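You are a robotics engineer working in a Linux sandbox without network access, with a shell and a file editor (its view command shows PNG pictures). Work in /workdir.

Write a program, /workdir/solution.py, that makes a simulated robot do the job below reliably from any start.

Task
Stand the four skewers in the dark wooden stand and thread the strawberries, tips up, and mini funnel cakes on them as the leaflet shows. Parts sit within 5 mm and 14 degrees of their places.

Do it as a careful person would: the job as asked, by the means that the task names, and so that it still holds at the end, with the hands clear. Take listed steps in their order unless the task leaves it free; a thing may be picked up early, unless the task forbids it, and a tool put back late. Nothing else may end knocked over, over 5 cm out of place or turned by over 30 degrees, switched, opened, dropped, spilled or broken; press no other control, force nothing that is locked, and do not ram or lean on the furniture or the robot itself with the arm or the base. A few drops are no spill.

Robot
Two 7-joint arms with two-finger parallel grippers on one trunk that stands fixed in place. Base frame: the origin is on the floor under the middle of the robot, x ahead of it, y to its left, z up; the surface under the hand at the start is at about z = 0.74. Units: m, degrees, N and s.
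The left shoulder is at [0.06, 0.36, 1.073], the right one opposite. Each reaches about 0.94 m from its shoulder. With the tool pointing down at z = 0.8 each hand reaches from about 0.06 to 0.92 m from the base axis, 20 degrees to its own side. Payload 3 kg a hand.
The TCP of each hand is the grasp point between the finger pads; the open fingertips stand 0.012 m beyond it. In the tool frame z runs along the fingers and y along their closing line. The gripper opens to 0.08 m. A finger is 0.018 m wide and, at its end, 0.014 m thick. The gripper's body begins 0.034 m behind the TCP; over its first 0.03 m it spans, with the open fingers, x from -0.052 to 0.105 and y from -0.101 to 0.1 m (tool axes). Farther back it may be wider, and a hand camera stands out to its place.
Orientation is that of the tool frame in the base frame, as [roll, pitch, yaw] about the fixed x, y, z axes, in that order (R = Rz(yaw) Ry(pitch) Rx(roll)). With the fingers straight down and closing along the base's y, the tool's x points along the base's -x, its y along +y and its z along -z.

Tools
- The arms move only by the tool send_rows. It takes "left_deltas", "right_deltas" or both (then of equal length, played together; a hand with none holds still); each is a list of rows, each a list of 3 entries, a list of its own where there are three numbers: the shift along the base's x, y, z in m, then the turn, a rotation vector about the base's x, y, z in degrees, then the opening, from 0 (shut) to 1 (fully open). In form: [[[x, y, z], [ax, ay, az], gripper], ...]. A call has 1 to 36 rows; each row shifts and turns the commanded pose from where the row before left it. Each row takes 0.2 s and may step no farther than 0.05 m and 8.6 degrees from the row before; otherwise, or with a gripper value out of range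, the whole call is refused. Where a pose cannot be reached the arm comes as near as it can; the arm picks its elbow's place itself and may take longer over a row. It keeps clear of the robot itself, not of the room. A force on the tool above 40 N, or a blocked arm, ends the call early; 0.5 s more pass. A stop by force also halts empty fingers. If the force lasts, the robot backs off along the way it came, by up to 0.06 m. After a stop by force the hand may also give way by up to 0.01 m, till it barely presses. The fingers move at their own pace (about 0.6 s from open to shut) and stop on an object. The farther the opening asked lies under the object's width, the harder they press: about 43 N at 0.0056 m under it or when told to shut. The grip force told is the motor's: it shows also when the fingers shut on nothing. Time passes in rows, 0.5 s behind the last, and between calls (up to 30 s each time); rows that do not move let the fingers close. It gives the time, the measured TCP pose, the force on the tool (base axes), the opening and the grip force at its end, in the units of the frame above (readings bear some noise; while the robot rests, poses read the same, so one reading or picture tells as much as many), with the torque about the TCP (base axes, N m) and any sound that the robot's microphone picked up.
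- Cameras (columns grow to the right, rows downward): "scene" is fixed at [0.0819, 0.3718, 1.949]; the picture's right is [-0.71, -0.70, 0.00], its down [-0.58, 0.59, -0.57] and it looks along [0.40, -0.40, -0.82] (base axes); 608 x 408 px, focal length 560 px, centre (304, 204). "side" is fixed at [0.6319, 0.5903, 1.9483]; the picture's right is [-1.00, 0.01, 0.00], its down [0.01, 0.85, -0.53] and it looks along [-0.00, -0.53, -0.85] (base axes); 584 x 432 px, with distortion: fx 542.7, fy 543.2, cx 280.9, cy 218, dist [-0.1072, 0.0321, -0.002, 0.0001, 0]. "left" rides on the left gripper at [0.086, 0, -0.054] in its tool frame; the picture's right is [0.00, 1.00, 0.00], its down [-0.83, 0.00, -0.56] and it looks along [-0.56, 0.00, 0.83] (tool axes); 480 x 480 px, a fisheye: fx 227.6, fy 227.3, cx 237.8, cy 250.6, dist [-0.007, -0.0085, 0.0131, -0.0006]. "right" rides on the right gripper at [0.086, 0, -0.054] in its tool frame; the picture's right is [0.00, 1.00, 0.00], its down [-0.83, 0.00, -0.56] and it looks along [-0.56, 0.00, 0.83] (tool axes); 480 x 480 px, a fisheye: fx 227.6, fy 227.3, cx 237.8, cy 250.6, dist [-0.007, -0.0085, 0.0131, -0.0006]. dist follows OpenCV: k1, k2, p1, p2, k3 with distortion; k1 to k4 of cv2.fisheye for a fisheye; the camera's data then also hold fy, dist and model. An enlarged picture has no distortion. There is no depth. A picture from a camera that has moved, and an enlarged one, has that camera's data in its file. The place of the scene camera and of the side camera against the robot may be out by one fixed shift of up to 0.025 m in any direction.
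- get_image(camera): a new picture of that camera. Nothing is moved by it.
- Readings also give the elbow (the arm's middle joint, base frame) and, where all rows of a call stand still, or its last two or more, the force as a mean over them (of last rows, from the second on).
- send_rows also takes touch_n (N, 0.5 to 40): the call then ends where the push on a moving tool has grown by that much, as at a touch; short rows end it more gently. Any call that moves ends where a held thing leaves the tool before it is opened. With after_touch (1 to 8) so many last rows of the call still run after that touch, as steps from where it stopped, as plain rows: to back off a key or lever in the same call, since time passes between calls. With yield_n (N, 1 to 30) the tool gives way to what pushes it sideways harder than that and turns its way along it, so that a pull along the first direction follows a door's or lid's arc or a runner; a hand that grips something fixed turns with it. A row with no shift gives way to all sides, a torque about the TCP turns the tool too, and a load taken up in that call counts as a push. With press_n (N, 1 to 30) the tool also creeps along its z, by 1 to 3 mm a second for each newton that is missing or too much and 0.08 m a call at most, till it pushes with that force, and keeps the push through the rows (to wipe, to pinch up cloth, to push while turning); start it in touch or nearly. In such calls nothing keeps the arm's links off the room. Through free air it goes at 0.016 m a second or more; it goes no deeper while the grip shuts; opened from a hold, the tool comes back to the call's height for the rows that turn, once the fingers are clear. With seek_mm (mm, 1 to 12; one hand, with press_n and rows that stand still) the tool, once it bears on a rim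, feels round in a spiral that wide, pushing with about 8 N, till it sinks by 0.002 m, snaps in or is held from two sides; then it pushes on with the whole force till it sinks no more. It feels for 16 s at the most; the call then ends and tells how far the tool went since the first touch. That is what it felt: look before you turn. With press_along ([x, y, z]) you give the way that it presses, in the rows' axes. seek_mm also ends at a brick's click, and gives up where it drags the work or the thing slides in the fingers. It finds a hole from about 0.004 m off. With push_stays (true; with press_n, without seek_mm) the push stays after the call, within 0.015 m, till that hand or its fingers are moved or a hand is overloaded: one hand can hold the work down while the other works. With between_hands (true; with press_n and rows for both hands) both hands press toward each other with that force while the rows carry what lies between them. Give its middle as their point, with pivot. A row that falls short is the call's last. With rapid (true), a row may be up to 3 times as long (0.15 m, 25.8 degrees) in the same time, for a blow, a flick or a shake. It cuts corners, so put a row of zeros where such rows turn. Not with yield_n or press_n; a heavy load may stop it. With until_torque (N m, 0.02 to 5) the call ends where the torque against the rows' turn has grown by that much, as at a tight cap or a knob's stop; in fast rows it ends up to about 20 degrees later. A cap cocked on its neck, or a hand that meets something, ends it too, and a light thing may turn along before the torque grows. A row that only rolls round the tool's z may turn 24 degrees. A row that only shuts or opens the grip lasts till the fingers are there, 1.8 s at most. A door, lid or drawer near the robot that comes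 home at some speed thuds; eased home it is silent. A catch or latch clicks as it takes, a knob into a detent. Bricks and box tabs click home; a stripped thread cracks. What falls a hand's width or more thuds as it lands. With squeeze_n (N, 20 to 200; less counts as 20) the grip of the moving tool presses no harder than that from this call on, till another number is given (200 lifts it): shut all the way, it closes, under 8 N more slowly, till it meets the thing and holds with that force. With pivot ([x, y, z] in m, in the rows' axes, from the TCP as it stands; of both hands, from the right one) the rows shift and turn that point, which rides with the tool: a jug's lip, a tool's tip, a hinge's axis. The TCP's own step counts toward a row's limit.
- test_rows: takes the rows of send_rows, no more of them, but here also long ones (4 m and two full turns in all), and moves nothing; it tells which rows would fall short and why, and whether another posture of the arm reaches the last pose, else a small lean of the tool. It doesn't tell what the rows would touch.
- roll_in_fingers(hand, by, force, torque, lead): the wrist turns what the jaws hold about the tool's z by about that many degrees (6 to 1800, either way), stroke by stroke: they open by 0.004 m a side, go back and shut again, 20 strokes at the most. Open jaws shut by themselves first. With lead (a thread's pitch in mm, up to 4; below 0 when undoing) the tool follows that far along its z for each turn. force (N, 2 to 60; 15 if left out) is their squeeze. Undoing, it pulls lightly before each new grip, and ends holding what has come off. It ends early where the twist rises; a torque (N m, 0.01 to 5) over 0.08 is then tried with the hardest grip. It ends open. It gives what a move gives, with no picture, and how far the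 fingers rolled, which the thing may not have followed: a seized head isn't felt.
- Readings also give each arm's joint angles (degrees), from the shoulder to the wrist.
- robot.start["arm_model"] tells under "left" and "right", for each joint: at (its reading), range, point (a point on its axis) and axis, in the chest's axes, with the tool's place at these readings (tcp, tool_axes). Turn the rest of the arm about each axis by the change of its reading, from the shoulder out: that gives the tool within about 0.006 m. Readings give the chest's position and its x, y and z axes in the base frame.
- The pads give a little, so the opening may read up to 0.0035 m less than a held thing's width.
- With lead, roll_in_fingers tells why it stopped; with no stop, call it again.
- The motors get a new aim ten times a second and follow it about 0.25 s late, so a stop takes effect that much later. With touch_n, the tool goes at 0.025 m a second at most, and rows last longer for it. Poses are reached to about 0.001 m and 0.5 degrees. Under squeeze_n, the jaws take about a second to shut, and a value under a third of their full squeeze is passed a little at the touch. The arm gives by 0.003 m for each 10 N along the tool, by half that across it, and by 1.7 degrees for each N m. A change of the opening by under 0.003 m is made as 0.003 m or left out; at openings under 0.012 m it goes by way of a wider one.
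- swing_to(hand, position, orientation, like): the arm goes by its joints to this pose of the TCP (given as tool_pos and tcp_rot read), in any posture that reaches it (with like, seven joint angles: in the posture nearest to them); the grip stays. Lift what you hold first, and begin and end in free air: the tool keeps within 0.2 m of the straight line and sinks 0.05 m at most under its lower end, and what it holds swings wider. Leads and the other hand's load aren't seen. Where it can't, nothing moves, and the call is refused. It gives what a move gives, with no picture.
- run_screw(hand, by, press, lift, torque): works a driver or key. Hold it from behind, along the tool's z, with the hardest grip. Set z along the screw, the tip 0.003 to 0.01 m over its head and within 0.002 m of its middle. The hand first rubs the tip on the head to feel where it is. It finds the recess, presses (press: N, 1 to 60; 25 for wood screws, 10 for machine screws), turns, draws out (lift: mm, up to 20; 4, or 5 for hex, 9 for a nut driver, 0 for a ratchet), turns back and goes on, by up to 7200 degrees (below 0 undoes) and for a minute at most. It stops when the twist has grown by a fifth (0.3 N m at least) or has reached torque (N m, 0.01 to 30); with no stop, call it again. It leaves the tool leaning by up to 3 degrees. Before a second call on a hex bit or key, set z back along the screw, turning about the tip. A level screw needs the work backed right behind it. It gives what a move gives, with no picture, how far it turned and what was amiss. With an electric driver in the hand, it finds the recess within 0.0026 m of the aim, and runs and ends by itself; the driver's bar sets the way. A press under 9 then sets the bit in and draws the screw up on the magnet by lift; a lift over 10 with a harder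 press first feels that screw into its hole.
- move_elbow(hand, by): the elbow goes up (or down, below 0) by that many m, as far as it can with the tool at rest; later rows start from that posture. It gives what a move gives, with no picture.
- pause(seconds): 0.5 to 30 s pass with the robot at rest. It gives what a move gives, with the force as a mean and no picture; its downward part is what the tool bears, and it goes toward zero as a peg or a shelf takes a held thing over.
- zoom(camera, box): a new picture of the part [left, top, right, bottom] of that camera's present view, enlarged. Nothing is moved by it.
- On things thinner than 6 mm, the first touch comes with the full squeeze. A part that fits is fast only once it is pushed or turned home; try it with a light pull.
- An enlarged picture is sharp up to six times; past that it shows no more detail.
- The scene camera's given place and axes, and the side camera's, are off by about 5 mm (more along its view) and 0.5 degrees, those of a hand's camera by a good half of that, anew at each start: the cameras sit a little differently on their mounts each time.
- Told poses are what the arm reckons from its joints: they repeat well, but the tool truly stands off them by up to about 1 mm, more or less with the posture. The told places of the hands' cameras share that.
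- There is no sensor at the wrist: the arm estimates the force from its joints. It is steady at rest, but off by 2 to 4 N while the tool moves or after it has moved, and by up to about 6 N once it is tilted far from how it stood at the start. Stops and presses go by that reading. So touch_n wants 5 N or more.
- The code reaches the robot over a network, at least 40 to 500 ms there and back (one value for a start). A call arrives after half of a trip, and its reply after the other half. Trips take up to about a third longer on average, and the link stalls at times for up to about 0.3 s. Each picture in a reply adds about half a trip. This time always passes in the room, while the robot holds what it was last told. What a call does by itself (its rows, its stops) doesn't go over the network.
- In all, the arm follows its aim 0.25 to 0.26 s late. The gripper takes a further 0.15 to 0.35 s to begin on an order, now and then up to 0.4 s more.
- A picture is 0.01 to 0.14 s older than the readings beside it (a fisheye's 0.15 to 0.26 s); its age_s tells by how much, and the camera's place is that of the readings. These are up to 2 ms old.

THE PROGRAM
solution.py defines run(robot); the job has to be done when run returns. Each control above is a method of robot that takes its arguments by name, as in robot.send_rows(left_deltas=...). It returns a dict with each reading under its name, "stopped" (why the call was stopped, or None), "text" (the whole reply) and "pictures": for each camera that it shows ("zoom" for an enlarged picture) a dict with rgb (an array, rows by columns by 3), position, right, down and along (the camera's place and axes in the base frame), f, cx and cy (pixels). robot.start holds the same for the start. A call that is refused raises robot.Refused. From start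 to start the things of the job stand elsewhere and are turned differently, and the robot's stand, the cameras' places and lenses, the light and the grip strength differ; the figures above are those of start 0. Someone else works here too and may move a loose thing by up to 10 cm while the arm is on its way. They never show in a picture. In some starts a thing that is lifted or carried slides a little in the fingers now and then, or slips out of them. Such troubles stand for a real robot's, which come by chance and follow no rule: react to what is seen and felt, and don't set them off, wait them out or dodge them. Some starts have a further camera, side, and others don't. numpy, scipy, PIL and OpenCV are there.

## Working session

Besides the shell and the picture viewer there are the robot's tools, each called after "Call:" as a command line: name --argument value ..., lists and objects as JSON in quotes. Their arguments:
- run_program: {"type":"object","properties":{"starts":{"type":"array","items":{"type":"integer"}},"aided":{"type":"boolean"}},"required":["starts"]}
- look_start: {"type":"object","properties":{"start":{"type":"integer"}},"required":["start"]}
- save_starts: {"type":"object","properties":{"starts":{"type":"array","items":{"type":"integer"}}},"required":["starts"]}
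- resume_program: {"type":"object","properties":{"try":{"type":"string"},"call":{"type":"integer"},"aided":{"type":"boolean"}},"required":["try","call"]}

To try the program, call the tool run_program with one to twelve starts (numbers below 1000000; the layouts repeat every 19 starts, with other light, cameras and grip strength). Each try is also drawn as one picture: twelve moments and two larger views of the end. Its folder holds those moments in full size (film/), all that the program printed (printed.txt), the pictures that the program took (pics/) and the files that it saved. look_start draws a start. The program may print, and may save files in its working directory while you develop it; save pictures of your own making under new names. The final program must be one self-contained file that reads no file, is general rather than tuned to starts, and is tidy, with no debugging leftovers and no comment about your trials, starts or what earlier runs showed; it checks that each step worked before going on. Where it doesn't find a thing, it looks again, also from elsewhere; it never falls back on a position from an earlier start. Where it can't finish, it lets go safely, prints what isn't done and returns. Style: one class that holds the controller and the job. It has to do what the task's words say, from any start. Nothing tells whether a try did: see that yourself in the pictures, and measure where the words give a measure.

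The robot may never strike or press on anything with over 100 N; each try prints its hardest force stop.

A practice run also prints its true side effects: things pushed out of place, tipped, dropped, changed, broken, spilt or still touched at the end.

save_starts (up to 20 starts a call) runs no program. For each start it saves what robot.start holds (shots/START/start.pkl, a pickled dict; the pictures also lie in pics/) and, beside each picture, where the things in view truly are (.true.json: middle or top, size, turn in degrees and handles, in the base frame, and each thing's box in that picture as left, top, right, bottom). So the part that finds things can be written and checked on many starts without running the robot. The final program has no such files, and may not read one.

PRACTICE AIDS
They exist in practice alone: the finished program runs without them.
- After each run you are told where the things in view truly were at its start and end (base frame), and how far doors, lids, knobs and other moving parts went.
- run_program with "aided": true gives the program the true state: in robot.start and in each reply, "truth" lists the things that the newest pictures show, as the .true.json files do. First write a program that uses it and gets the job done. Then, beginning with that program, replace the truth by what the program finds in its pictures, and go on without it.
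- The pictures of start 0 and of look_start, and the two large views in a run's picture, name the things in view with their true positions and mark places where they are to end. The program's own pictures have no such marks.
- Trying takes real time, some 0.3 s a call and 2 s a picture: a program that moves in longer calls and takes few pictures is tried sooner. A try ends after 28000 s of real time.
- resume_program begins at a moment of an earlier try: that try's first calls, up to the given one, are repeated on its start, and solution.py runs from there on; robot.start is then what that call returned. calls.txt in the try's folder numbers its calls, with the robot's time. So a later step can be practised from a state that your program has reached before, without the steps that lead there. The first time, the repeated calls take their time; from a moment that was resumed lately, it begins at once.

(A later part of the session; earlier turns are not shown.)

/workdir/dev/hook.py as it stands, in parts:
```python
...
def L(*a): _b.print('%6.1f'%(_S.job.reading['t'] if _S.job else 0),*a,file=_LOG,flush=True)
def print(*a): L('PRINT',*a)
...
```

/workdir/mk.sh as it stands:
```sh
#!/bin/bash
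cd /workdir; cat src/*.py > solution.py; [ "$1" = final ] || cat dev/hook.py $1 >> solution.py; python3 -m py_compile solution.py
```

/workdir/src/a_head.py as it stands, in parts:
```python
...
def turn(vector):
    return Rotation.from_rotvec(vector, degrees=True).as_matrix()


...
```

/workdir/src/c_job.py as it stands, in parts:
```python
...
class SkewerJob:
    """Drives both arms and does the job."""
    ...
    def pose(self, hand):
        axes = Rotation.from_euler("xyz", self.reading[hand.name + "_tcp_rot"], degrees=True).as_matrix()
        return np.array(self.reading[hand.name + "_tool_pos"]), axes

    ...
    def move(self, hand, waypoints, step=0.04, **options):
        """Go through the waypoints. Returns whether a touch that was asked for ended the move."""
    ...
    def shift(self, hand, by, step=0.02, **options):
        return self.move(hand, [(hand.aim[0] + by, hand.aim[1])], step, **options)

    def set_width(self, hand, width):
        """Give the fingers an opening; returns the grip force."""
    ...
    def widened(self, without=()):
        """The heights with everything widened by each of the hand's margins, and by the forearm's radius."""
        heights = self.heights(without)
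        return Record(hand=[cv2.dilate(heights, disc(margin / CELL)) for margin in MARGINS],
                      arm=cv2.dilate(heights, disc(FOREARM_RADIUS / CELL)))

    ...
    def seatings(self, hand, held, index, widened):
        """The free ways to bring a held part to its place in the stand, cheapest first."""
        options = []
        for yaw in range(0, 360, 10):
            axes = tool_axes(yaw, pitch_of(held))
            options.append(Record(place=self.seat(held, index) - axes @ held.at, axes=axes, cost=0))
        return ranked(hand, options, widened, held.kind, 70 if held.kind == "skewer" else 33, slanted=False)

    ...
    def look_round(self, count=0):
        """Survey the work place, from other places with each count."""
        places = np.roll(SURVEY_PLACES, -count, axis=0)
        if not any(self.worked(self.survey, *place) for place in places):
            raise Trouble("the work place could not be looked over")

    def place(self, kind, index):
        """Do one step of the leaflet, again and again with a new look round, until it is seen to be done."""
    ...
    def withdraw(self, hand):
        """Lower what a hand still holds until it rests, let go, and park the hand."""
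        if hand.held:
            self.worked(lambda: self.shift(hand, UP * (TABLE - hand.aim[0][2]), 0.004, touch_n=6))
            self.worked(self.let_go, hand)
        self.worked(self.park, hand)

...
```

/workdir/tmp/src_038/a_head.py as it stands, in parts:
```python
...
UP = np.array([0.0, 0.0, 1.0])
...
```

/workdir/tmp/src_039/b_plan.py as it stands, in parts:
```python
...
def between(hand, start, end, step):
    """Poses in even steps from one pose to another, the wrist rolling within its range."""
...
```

```bash
cd /workdir; cat > dev/e41.py <<'E'

# experiment: lose skewers on the way to the stand, then finish the skewer stage
_st=SkewerJob.stand_skewer
def _stand(s,hand,index):
    rng=s.rng
    if index in s.drops:
        s.drops.remove(index)
        end=s.seatings(hand,hand.held,index,s.widened())[0]; goal=end.place+UP*0.06; f=rng.uniform(0.1,1.0)
        a=(np.r_[hand.aim[0][:2],goal[2]],hand.aim[1])
        way=between(hand,a,(goal,end.axes),0.004); pl,ax=way[int(f*(len(way)-1))]
        s.move(hand,[a,(pl+np.r_[0,rng.uniform(-.02,.02),0],turn([0,0,rng.uniform(0,360)])@np.eye(3)@np.eye(3)@ax if 0 else turn(np.r_[rng.normal(0,6,2),0])@ax)])
        hand.width=0.03; held=hand.held; hand.held=None; s.shift(hand,np.r_[rng.uniform(-.01,.01,2),0.0],0.004); s.set_width(hand,0.03); s.shift(hand,UP*0.03); s.set_width(hand,0.0); hand.held=held
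        L('DROPPED at',s.pose(hand)[0]*1000)
        s.robot.pause(seconds=1.0)
    return _st(s,hand,index)
SkewerJob.stand_skewer=_stand
def _run(s):
    s.rng=np.random.default_rng(int(abs(s.hands[0].aim[0]).sum()*1e5+abs(s.hands[1].aim[0]).sum()*1e6+s.hands[0].lens['position'][0]*1e8))
    s.drops=list(s.rng.choice(4,2,replace=False)); L('drops',s.drops)
    try:
        s.look_round()
        for i in range(4): s.place('skewer',i)
    except Trouble as e: print('Stopped',e)
    for h in s.hands: s.withdraw(h)
SkewerJob.run=_run
E
./mk.sh dev/e41.py
```

```text
(no output)
```

Call:
run_program --starts '[0,2,3,4,5,6,8,26,28,30]' --aided true

```text
start 0: the program ran to its end; ended at 542 s after 333 calls; force stops 0; side effects: none; picture: runs/039_start0/film.png
truly, at the start (base frame, m): bamboo skewer middle [0.6, -0.075, 0.818], turned -90.0 degrees; cored strawberry middle [0.533, 0.02, 0.763], turned -136.0 degrees; mini funnel cake middle [0.516, -0.332, 0.748], turned -105.0 degrees; cored strawberry middle [0.621, 0.041, 0.769], turned 99.0 degrees; bamboo skewer middle [0.6, -0.145, 0.818], turned -90.0 degrees; mini funnel cake middle [0.588, -0.445, 0.76], turned -175.0 degrees; cored strawberry middle [0.64, 0.246, 0.769], turned -172.0 degrees; mini funnel cake middle [0.652, -0.533, 0.76], turned -157.0 degrees; bamboo skewer middle [0.6, -0.215, 0.818], turned -90.0 degrees; mini funnel cake middle [0.666, -0.423, 0.76], turned 102.0 degrees; cored strawberry middle [0.842, 0.081, 0.769], turned 72.0 degrees; mini funnel cake middle [0.843, -0.496, 0.76], turned -36.0 degrees; bamboo skewer middle [0.6, -0.285, 0.818], turned -90.0 degrees; cored strawberry middle [0.683, 0.046, 0.769], turned -7.0 degrees; mini funnel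 cake middle [0.737, -0.597, 0.76], turned -48.0 degrees; cored strawberry middle [0.767, 0.141, 0.769], turned -138.0 degrees
truly, at the end (base frame, m): bamboo skewer middle [0.74, -0.294, 0.828], turned 95.0 degrees; cored strawberry middle [0.533, 0.02, 0.763], turned -136.0 degrees; mini funnel cake middle [0.516, -0.332, 0.748], turned -105.0 degrees; cored strawberry middle [0.621, 0.041, 0.769], turned 99.0 degrees; bamboo skewer middle [0.739, -0.067, 0.828], turned -110.0 degrees; mini funnel cake middle [0.588, -0.445, 0.76], turned -175.0 degrees; cored strawberry middle [0.64, 0.246, 0.769], turned -172.0 degrees; mini funnel cake middle [0.652, -0.533, 0.76], turned -157.0 degrees; bamboo skewer middle [0.739, -0.142, 0.828], turned -115.0 degrees; mini funnel cake middle [0.666, -0.423, 0.76], turned 102.0 degrees; cored strawberry middle [0.842, 0.081, 0.769], turned 72.0 degrees; mini funnel cake middle [0.843, -0.496, 0.76], turned -36.0 degrees; bamboo skewer middle [0.74, -0.218, 0.828], turned 45.0 degrees; cored strawberry middle [0.683, 0.046, 0.769], turned -7.0 degrees; mini funnel cake middle [0.737, -0.597, 0.76], turned -48.0 degrees; cored strawberry middle [0.767, 0.141, 0.769], turned -138.0 degrees

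start 2: the program ran to its end; ended at 445 s after 344 calls; force stops 0; side effects: none; picture: runs/039_start2/film.png
truly, at the start (base frame, m): bamboo skewer middle [0.55, 0.025, 0.818], turned -90.0 degrees; cored strawberry middle [0.485, 0.178, 0.763], turned 59.0 degrees; mini funnel cake middle [0.463, -0.22, 0.748], turned 159.0 degrees; cored strawberry middle [0.477, 0.082, 0.757], turned -48.0 degrees; bamboo skewer middle [0.55, -0.045, 0.818], turned -90.0 degrees; mini funnel cake middle [0.602, -0.373, 0.76], turned -23.0 degrees; cored strawberry middle [0.603, 0.366, 0.763], turned -56.0 degrees; mini funnel cake middle [0.609, -0.522, 0.756], turned 65.0 degrees; bamboo skewer middle [0.55, -0.115, 0.818], turned -90.0 degrees; mini funnel cake middle [0.72, -0.308, 0.76], turned -100.0 degrees; cored strawberry middle [0.767, 0.326, 0.769], turned -56.0 degrees; mini funnel cake middle [0.774, -0.43, 0.76], turned -64.0 degrees; bamboo skewer middle [0.55, -0.185, 0.818], turned -90.0 degrees; cored strawberry middle [0.624, 0.217, 0.769], turned 155.0 degrees; mini funnel cake middle [0.708, -0.52, 0.757], turned 67.0 degrees; cored strawberry middle [0.7, 0.169, 0.769], turned -17.0 degrees
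truly, at the end (base frame, m): bamboo skewer middle [0.69, 0.033, 0.828], turned -68.0 degrees; cored strawberry middle [0.485, 0.178, 0.763], turned 59.0 degrees; mini funnel cake middle [0.463, -0.22, 0.748], turned 159.0 degrees; cored strawberry middle [0.477, 0.082, 0.757], turned -48.0 degrees; bamboo skewer middle [0.689, -0.042, 0.828], turned -81.0 degrees; mini funnel cake middle [0.602, -0.373, 0.76], turned -23.0 degrees; cored strawberry middle [0.603, 0.366, 0.763], turned -57.0 degrees; mini funnel cake middle [0.609, -0.522, 0.756], turned 65.0 degrees; bamboo skewer middle [0.689, -0.195, 0.828], turned -83.0 degrees; mini funnel cake middle [0.72, -0.308, 0.76], turned -100.0 degrees; cored strawberry middle [0.767, 0.326, 0.769], turned -56.0 degrees; mini funnel cake middle [0.774, -0.43, 0.76], turned -64.0 degrees; bamboo skewer middle [0.689, -0.119, 0.828], turned -68.0 degrees; cored strawberry middle [0.624, 0.217, 0.769], turned 155.0 degrees; mini funnel cake middle [0.708, -0.52, 0.757], turned 67.0 degrees; cored strawberry middle [0.7, 0.169, 0.769], turned -17.0 degrees

start 3: the program ran to its end; ended at 536 s after 414 calls; force stops 0; side effects: none; picture: runs/039_start3/film.png
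truly, at the start (base frame, m): bamboo skewer middle [0.55, 0.075, 0.818], turned -90.0 degrees; cored strawberry middle [0.592, 0.445, 0.756], turned -7.0 degrees; mini funnel cake middle [0.472, -0.238, 0.748], turned 162.0 degrees; cored strawberry middle [0.558, 0.166, 0.769], turned -137.0 degrees; bamboo skewer middle [0.55, 0.005, 0.818], turned -90.0 degrees; mini funnel cake middle [0.573, -0.35, 0.76], turned -94.0 degrees; cored strawberry middle [0.582, 0.29, 0.769], turned 159.0 degrees; mini funnel cake middle [0.592, -0.487, 0.748], turned -79.0 degrees; bamboo skewer middle [0.55, -0.065, 0.818], turned -90.0 degrees; mini funnel cake middle [0.608, -0.246, 0.76], turned 80.0 degrees; cored strawberry middle [0.733, 0.371, 0.769], turned 167.0 degrees; mini funnel cake middle [0.78, -0.38, 0.76], turned 33.0 degrees; bamboo skewer middle [0.55, -0.135, 0.818], turned -90.0 degrees; cored strawberry middle [0.652, 0.308, 0.769], turned 33.0 degrees; mini funnel cake middle [0.78, -0.273, 0.76], turned -48.0 degrees; cored strawberry middle [0.659, 0.38, 0.769], turned 17.0 degrees
truly, at the end (base frame, m): bamboo skewer middle [0.69, 0.085, 0.828], turned -109.0 degrees; cored strawberry middle [0.592, 0.445, 0.756], turned -7.0 degrees; mini funnel cake middle [0.472, -0.238, 0.748], turned 162.0 degrees; cored strawberry middle [0.558, 0.166, 0.769], turned -137.0 degrees; bamboo skewer middle [0.69, -0.143, 0.828], turned -105.0 degrees; mini funnel cake middle [0.573, -0.35, 0.76], turned -94.0 degrees; cored strawberry middle [0.582, 0.29, 0.769], turned 159.0 degrees; mini funnel cake middle [0.592, -0.487, 0.748], turned -79.0 degrees; bamboo skewer middle [0.69, 0.009, 0.828], turned -85.0 degrees; mini funnel cake middle [0.608, -0.246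, 0.76], turned 80.0 degrees; cored strawberry middle [0.733, 0.371, 0.769], turned 167.0 degrees; mini funnel cake middle [0.78, -0.38, 0.76], turned 33.0 degrees; bamboo skewer middle [0.69, -0.068, 0.828], turned -95.0 degrees; cored strawberry middle [0.652, 0.308, 0.769], turned 33.0 degrees; mini funnel cake middle [0.78, -0.273, 0.76], turned -48.0 degrees; cored strawberry middle [0.659, 0.38, 0.769], turned 17.0 degrees

start 4: the program ran to its end; ended at 1094 s after 665 calls; force stops 0; side effects: none; picture: runs/039_start4/film.png
truly, at the start (base frame, m): bamboo skewer middle [0.6, 0.025, 0.818], turned -90.0 degrees; cored strawberry middle [0.646, 0.238, 0.769], turned 170.0 degrees; mini funnel cake middle [0.578, -0.289, 0.76], turned 28.0 degrees; cored strawberry middle [0.52, 0.162, 0.757], turned -179.0 degrees; bamboo skewer middle [0.6, -0.045, 0.818], turned -90.0 degrees; mini funnel cake middle [0.652, -0.373, 0.76], turned -23.0 degrees; cored strawberry middle [0.566, 0.098, 0.769], turned -132.0 degrees; mini funnel cake middle [0.648, -0.474, 0.76], turned -90.0 degrees; bamboo skewer middle [0.6, -0.115, 0.818], turned -90.0 degrees; mini funnel cake middle [0.831, -0.359, 0.76], turned 70.0 degrees; cored strawberry middle [0.667, 0.303, 0.769], turned -28.0 degrees; mini funnel cake middle [0.74, -0.349, 0.76], turned -166.0 degrees; bamboo skewer middle [0.6, -0.185, 0.818], turned -90.0 degrees; cored strawberry middle [0.767, 0.175, 0.769], turned -101.0 degrees; mini funnel cake middle [0.772, -0.485, 0.76], turned 71.0 degrees; cored strawberry middle [0.789, 0.275, 0.769], turned 0.0 degrees
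truly, at the end (base frame, m): bamboo skewer middle [0.761, -0.047, 0.794], turned -157.0 degrees; cored strawberry middle [0.646, 0.238, 0.769], turned 170.0 degrees; mini funnel cake middle [0.578, -0.289, 0.76], turned 28.0 degrees; cored strawberry middle [0.52, 0.162, 0.757], turned -179.0 degrees; bamboo skewer middle [0.739, 0.034, 0.828], turned -85.0 degrees; mini funnel cake middle [0.652, -0.373, 0.76], turned -23.0 degrees; cored strawberry middle [0.566, 0.098, 0.769], turned -132.0 degrees; mini funnel cake middle [0.648, -0.474, 0.76], turned -90.0 degrees; bamboo skewer middle [0.74, -0.117, 0.828], turned 154.0 degrees; mini funnel cake middle [0.831, -0.359, 0.76], turned 70.0 degrees; cored strawberry middle [0.667, 0.303, 0.769], turned -28.0 degrees; mini funnel cake middle [0.74, -0.349, 0.76], turned -166.0 degrees; bamboo skewer middle [0.739, -0.042, 0.828], turned -75.0 degrees; cored strawberry middle [0.767, 0.175, 0.769], turned -101.0 degrees; mini funnel cake middle [0.772, -0.485, 0.76], turned 71.0 degrees; cored strawberry middle [0.789, 0.275, 0.769], turned 0.0 degrees

start 5: the program ran to its end; ended at 484 s after 351 calls; force stops 0; side effects: none; picture: runs/039_start5/film.png
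truly, at the start (base frame, m): bamboo skewer middle [0.55, -0.025, 0.818], turned -90.0 degrees; cored strawberry middle [0.477, 0.129, 0.757], turned 139.0 degrees; mini funnel cake middle [0.472, -0.276, 0.748], turned -26.0 degrees; cored strawberry middle [0.525, 0.043, 0.769], turned 49.0 degrees; bamboo skewer middle [0.55, -0.095, 0.818], turned -90.0 degrees; mini funnel cake middle [0.574, -0.404, 0.76], turned -3.0 degrees; cored strawberry middle [0.596, 0.146, 0.769], turned 84.0 degrees; mini funnel cake middle [0.596, -0.555, 0.76], turned 159.0 degrees; bamboo skewer middle [0.55, -0.165, 0.818], turned -90.0 degrees; mini funnel cake middle [0.777, -0.443, 0.76], turned 3.0 degrees; cored strawberry middle [0.697, 0.091, 0.769], turned 111.0 degrees; mini funnel cake middle [0.7, -0.402, 0.76], turned 89.0 degrees; bamboo skewer middle [0.55, -0.235, 0.818], turned -90.0 degrees; cored strawberry middle [0.618, 0.075, 0.769], turned 57.0 degrees; mini funnel cake middle [0.794, -0.353, 0.76], turned 90.0 degrees; cored strawberry middle [0.779, 0.195, 0.769], turned 52.0 degrees
truly, at the end (base frame, m): bamboo skewer middle [0.69, -0.244, 0.828], turned 135.0 degrees; cored strawberry middle [0.477, 0.129, 0.757], turned 139.0 degrees; mini funnel cake middle [0.472, -0.276, 0.748], turned -26.0 degrees; cored strawberry middle [0.525, 0.043, 0.769], turned 49.0 degrees; bamboo skewer middle [0.69, -0.016, 0.828], turned -95.0 degrees; mini funnel cake middle [0.574, -0.404, 0.76], turned -3.0 degrees; cored strawberry middle [0.596, 0.146, 0.769], turned 84.0 degrees; mini funnel cake middle [0.596, -0.555, 0.76], turned 159.0 degrees; bamboo skewer middle [0.69, -0.168, 0.828], turned -165.0 degrees; mini funnel cake middle [0.777, -0.443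, 0.76], turned 3.0 degrees; cored strawberry middle [0.697, 0.091, 0.769], turned 111.0 degrees; mini funnel cake middle [0.7, -0.402, 0.76], turned 89.0 degrees; bamboo skewer middle [0.69, -0.092, 0.828], turned -78.0 degrees; cored strawberry middle [0.618, 0.075, 0.769], turned 57.0 degrees; mini funnel cake middle [0.794, -0.353, 0.76], turned 90.0 degrees; cored strawberry middle [0.779, 0.195, 0.769], turned 52.0 degrees

start 6: the program ran to its end; ended at 959 s after 653 calls; force stops 0; side effects: none; picture: runs/039_start6/film.png
truly, at the start (base frame, m): bamboo skewer middle [0.55, 0.025, 0.818], turned -90.0 degrees; cored strawberry middle [0.588, 0.297, 0.769], turned -175.0 degrees; mini funnel cake middle [0.579, -0.267, 0.76], turned 159.0 degrees; cored strawberry middle [0.471, 0.107, 0.757], turned -102.0 degrees; bamboo skewer middle [0.55, -0.045, 0.818], turned -90.0 degrees; mini funnel cake middle [0.602, -0.373, 0.76], turned -23.0 degrees; cored strawberry middle [0.531, 0.135, 0.769], turned 114.0 degrees; mini funnel cake middle [0.595, -0.451, 0.76], turned 44.0 degrees; bamboo skewer middle [0.55, -0.115, 0.818], turned -90.0 degrees; mini funnel cake middle [0.779, -0.307, 0.76], turned 59.0 degrees; cored strawberry middle [0.76, 0.171, 0.769], turned -17.0 degrees; mini funnel cake middle [0.69, -0.379, 0.76], turned 178.0 degrees; bamboo skewer middle [0.55, -0.185, 0.818], turned -90.0 degrees; cored strawberry middle [0.675, 0.222, 0.769], turned 57.0 degrees; mini funnel cake middle [0.744, -0.457, 0.76], turned 105.0 degrees; cored strawberry middle [0.681, 0.336, 0.769], turned -172.0 degrees
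truly, at the end (base frame, m): bamboo skewer middle [0.69, 0.034, 0.828], turned -111.0 degrees; cored strawberry middle [0.588, 0.297, 0.769], turned -175.0 degrees; mini funnel cake middle [0.579, -0.267, 0.76], turned 159.0 degrees; cored strawberry middle [0.471, 0.107, 0.757], turned -102.0 degrees; bamboo skewer middle [0.69, -0.042, 0.828], turned -106.0 degrees; mini funnel cake middle [0.602, -0.373, 0.76], turned -23.0 degrees; cored strawberry middle [0.531, 0.135, 0.769], turned 114.0 degrees; mini funnel cake middle [0.595, -0.451, 0.76], turned 44.0 degrees; bamboo skewer middle [0.754, -0.241, 0.784], turned -111.0 degrees; mini funnel cake middle [0.779, -0.307, 0.76], turned 59.0 degrees; cored strawberry middle [0.76, 0.171, 0.769], turned -17.0 degrees; mini funnel cake middle [0.69, -0.379, 0.76], turned 178.0 degrees; bamboo skewer middle [0.69, -0.118, 0.828], turned -65.0 degrees; cored strawberry middle [0.675, 0.222, 0.769], turned 57.0 degrees; mini funnel cake middle [0.744, -0.457, 0.76], turned 105.0 degrees; cored strawberry middle [0.681, 0.336, 0.769], turned -172.0 degrees

start 8: the program ran to its end; ended at 608 s after 458 calls; force stops 0; side effects: none; picture: runs/039_start8/film.png
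truly, at the start (base frame, m): bamboo skewer middle [0.55, -0.125, 0.818], turned -90.0 degrees; cored strawberry middle [0.604, 0.079, 0.769], turned 176.0 degrees; mini funnel cake middle [0.507, -0.441, 0.76], turned -32.0 degrees; cored strawberry middle [0.457, -0.011, 0.756], turned -100.0 degrees; bamboo skewer middle [0.55, -0.195, 0.818], turned -90.0 degrees; mini funnel cake middle [0.556, -0.516, 0.76], turned -90.0 degrees; cored strawberry middle [0.601, 0.181, 0.769], turned 134.0 degrees; mini funnel cake middle [0.582, -0.675, 0.755], turned 55.0 degrees; bamboo skewer middle [0.55, -0.265, 0.818], turned -90.0 degrees; mini funnel cake middle [0.684, -0.512, 0.76], turned 126.0 degrees; cored strawberry middle [0.629, 0.024, 0.769], turned 170.0 degrees; mini funnel cake middle [0.788, -0.54, 0.76], turned 31.0 degrees; bamboo skewer middle [0.55, -0.335, 0.818], turned -90.0 degrees; cored strawberry middle [0.79, 0.029, 0.769], turned -150.0 degrees; mini funnel cake middle [0.724, -0.622, 0.76], turned 163.0 degrees; cored strawberry middle [0.69, 0.087, 0.769], turned 50.0 degrees
truly, at the end (base frame, m): bamboo skewer middle [0.69, -0.116, 0.828], turned -70.0 degrees; cored strawberry middle [0.604, 0.079, 0.769], turned 176.0 degrees; mini funnel cake middle [0.507, -0.441, 0.76], turned -32.0 degrees; cored strawberry middle [0.457, -0.011, 0.756], turned -100.0 degrees; bamboo skewer middle [0.69, -0.192, 0.828], turned -74.0 degrees; mini funnel cake middle [0.556, -0.516, 0.76], turned -90.0 degrees; cored strawberry middle [0.601, 0.181, 0.769], turned 134.0 degrees; mini funnel cake middle [0.582, -0.675, 0.755], turned 55.0 degrees; bamboo skewer middle [0.69, -0.343, 0.828], turned -102.0 degrees; mini funnel cake middle [0.684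, -0.512, 0.76], turned 126.0 degrees; cored strawberry middle [0.629, 0.024, 0.769], turned 170.0 degrees; mini funnel cake middle [0.788, -0.54, 0.76], turned 31.0 degrees; bamboo skewer middle [0.69, -0.268, 0.828], turned -55.0 degrees; cored strawberry middle [0.79, 0.029, 0.769], turned -150.0 degrees; mini funnel cake middle [0.724, -0.622, 0.76], turned 163.0 degrees; cored strawberry middle [0.69, 0.087, 0.769], turned 50.0 degrees

start 26: the program ran to its end; ended at 644 s after 446 calls; force stops 0; side effects: none; picture: runs/039_start26/film.png
truly, at the start (base frame, m): bamboo skewer middle [0.6, 0.025, 0.818], turned -90.0 degrees; cored strawberry middle [0.585, 0.101, 0.769], turned 165.0 degrees; mini funnel cake middle [0.522, -0.245, 0.748], turned -61.0 degrees; cored strawberry middle [0.519, 0.13, 0.757], turned -108.0 degrees; bamboo skewer middle [0.6, -0.045, 0.818], turned -90.0 degrees; mini funnel cake middle [0.646, -0.426, 0.76], turned -18.0 degrees; cored strawberry middle [0.649, 0.267, 0.769], turned -62.0 degrees; mini funnel cake middle [0.624, -0.522, 0.756], turned 3.0 degrees; bamboo skewer middle [0.6, -0.115, 0.818], turned -90.0 degrees; mini funnel cake middle [0.736, -0.348, 0.76], turned 81.0 degrees; cored strawberry middle [0.707, 0.395, 0.756], turned 0.0 degrees; mini funnel cake middle [0.843, -0.371, 0.76], turned 127.0 degrees; bamboo skewer middle [0.6, -0.185, 0.818], turned -90.0 degrees; cored strawberry middle [0.748, 0.181, 0.769], turned 9.0 degrees; mini funnel cake middle [0.734, -0.439, 0.76], turned -109.0 degrees; cored strawberry middle [0.822, 0.294, 0.769], turned -44.0 degrees
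truly, at the end (base frame, m): bamboo skewer middle [0.74, -0.118, 0.828], turned -89.0 degrees; cored strawberry middle [0.585, 0.101, 0.769], turned 165.0 degrees; mini funnel cake middle [0.522, -0.245, 0.748], turned -61.0 degrees; cored strawberry middle [0.519, 0.13, 0.757], turned -108.0 degrees; bamboo skewer middle [0.74, -0.194, 0.828], turned 165.0 degrees; mini funnel cake middle [0.646, -0.426, 0.76], turned -18.0 degrees; cored strawberry middle [0.649, 0.267, 0.769], turned -62.0 degrees; mini funnel cake middle [0.624, -0.522, 0.756], turned 3.0 degrees; bamboo skewer middle [0.74, 0.034, 0.828], turned -83.0 degrees; mini funnel cake middle [0.736, -0.348, 0.76], turned 81.0 degrees; cored strawberry middle [0.707, 0.395, 0.756], turned 0.0 degrees; mini funnel cake middle [0.843, -0.371, 0.76], turned 127.0 degrees; bamboo skewer middle [0.74, -0.042, 0.828], turned -65.0 degrees; cored strawberry middle [0.748, 0.181, 0.769], turned 9.0 degrees; mini funnel cake middle [0.734, -0.439, 0.76], turned -109.0 degrees; cored strawberry middle [0.822, 0.294, 0.769], turned -44.0 degrees

start 28: the program ran to its end; ended at 170 s after 140 calls; force stops 0; side effects: none; picture: runs/039_start28/film.png
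truly, at the start (base frame, m): bamboo skewer middle [0.55, -0.075, 0.818], turned -90.0 degrees; cored strawberry middle [0.602, 0.096, 0.769], turned 47.0 degrees; mini funnel cake middle [0.494, -0.364, 0.758], turned 4.0 degrees; cored strawberry middle [0.454, -0.013, 0.757], turned -27.0 degrees; bamboo skewer middle [0.55, -0.145, 0.818], turned -90.0 degrees; mini funnel cake middle [0.496, -0.453, 0.759], turned -13.0 degrees; cored strawberry middle [0.577, 0.01, 0.769], turned 145.0 degrees; mini funnel cake middle [0.555, -0.599, 0.76], turned -150.0 degrees; bamboo skewer middle [0.55, -0.215, 0.818], turned -90.0 degrees; mini funnel cake middle [0.769, -0.402, 0.76], turned 28.0 degrees; cored strawberry middle [0.696, 0.191, 0.769], turned -170.0 degrees; mini funnel cake middle [0.733, -0.621, 0.756], turned -54.0 degrees; bamboo skewer middle [0.55, -0.285, 0.818], turned -90.0 degrees; cored strawberry middle [0.64, 0.177, 0.769], turned -87.0 degrees; mini funnel cake middle [0.783, -0.498, 0.76], turned 44.0 degrees; cored strawberry middle [0.786, 0.235, 0.769], turned 88.0 degrees
truly, at the end (base frame, m): bamboo skewer middle [0.69, -0.066, 0.828], turned -111.0 degrees; cored strawberry middle [0.602, 0.096, 0.769], turned 47.0 degrees; mini funnel cake middle [0.494, -0.364, 0.758], turned 4.0 degrees; cored strawberry middle [0.454, -0.013, 0.757], turned -27.0 degrees; bamboo skewer middle [0.637, -0.149, 0.783], turned -92.0 degrees; mini funnel cake middle [0.496, -0.453, 0.759], turned -13.0 degrees; cored strawberry middle [0.577, 0.01, 0.769], turned 145.0 degrees; mini funnel cake middle [0.555, -0.599, 0.76], turned -150.0 degrees; bamboo skewer middle [0.69, -0.142, 0.828], turned -75.0 degrees; mini funnel cake middle [0.769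, -0.402, 0.76], turned 28.0 degrees; cored strawberry middle [0.696, 0.191, 0.769], turned -170.0 degrees; mini funnel cake middle [0.733, -0.622, 0.756], turned -54.0 degrees; bamboo skewer middle [0.55, -0.285, 0.818], turned -90.0 degrees; cored strawberry middle [0.64, 0.177, 0.769], turned -87.0 degrees; mini funnel cake middle [0.783, -0.498, 0.76], turned 44.0 degrees; cored strawberry middle [0.786, 0.235, 0.769], turned 87.0 degrees

start 30: the program ran to its end; ended at 543 s after 370 calls; force stops 0; side effects: none; picture: runs/039_start30/film.png
truly, at the start (base frame, m): bamboo skewer middle [0.55, -0.075, 0.818], turned -90.0 degrees; cored strawberry middle [0.538, 0.073, 0.769], turned -146.0 degrees; mini funnel cake middle [0.477, -0.326, 0.754], turned 92.0 degrees; cored strawberry middle [0.483, -0.004, 0.763], turned -52.0 degrees; bamboo skewer middle [0.55, -0.145, 0.818], turned -90.0 degrees; mini funnel cake middle [0.566, -0.501, 0.76], turned -56.0 degrees; cored strawberry middle [0.602, 0.142, 0.769], turned 160.0 degrees; mini funnel cake middle [0.575, -0.644, 0.748], turned -7.0 degrees; bamboo skewer middle [0.55, -0.215, 0.818], turned -90.0 degrees; mini funnel cake middle [0.697, -0.401, 0.76], turned 111.0 degrees; cored strawberry middle [0.697, 0.041, 0.769], turned 111.0 degrees; mini funnel cake middle [0.69, -0.479, 0.76], turned 178.0 degrees; bamboo skewer middle [0.55, -0.285, 0.818], turned -90.0 degrees; cored strawberry middle [0.701, 0.108, 0.769], turned -15.0 degrees; mini funnel cake middle [0.732, -0.621, 0.756], turned -20.0 degrees; cored strawberry middle [0.753, 0.179, 0.769], turned 91.0 degrees
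truly, at the end (base frame, m): bamboo skewer middle [0.69, -0.294, 0.828], turned 5.0 degrees; cored strawberry middle [0.538, 0.073, 0.769], turned -146.0 degrees; mini funnel cake middle [0.477, -0.326, 0.754], turned 92.0 degrees; cored strawberry middle [0.483, -0.004, 0.763], turned -52.0 degrees; bamboo skewer middle [0.69, -0.065, 0.828], turned -95.0 degrees; mini funnel cake middle [0.566, -0.501, 0.76], turned -56.0 degrees; cored strawberry middle [0.602, 0.142, 0.769], turned 160.0 degrees; mini funnel cake middle [0.575, -0.644, 0.748], turned -7.0 degrees; bamboo skewer middle [0.69, -0.217, 0.828], turned -105.0 degrees; mini funnel cake middle [0.697, -0.401, 0.76], turned 111.0 degrees; cored strawberry middle [0.697, 0.041, 0.769], turned 111.0 degrees; mini funnel cake middle [0.69, -0.479, 0.76], turned 178.0 degrees; bamboo skewer middle [0.69, -0.142, 0.828], turned -93.0 degrees; cored strawberry middle [0.701, 0.108, 0.769], turned -15.0 degrees; mini funnel cake middle [0.732, -0.621, 0.756], turned -20.0 degrees; cored strawberry middle [0.753, 0.179, 0.769], turned 91.0 degrees
```

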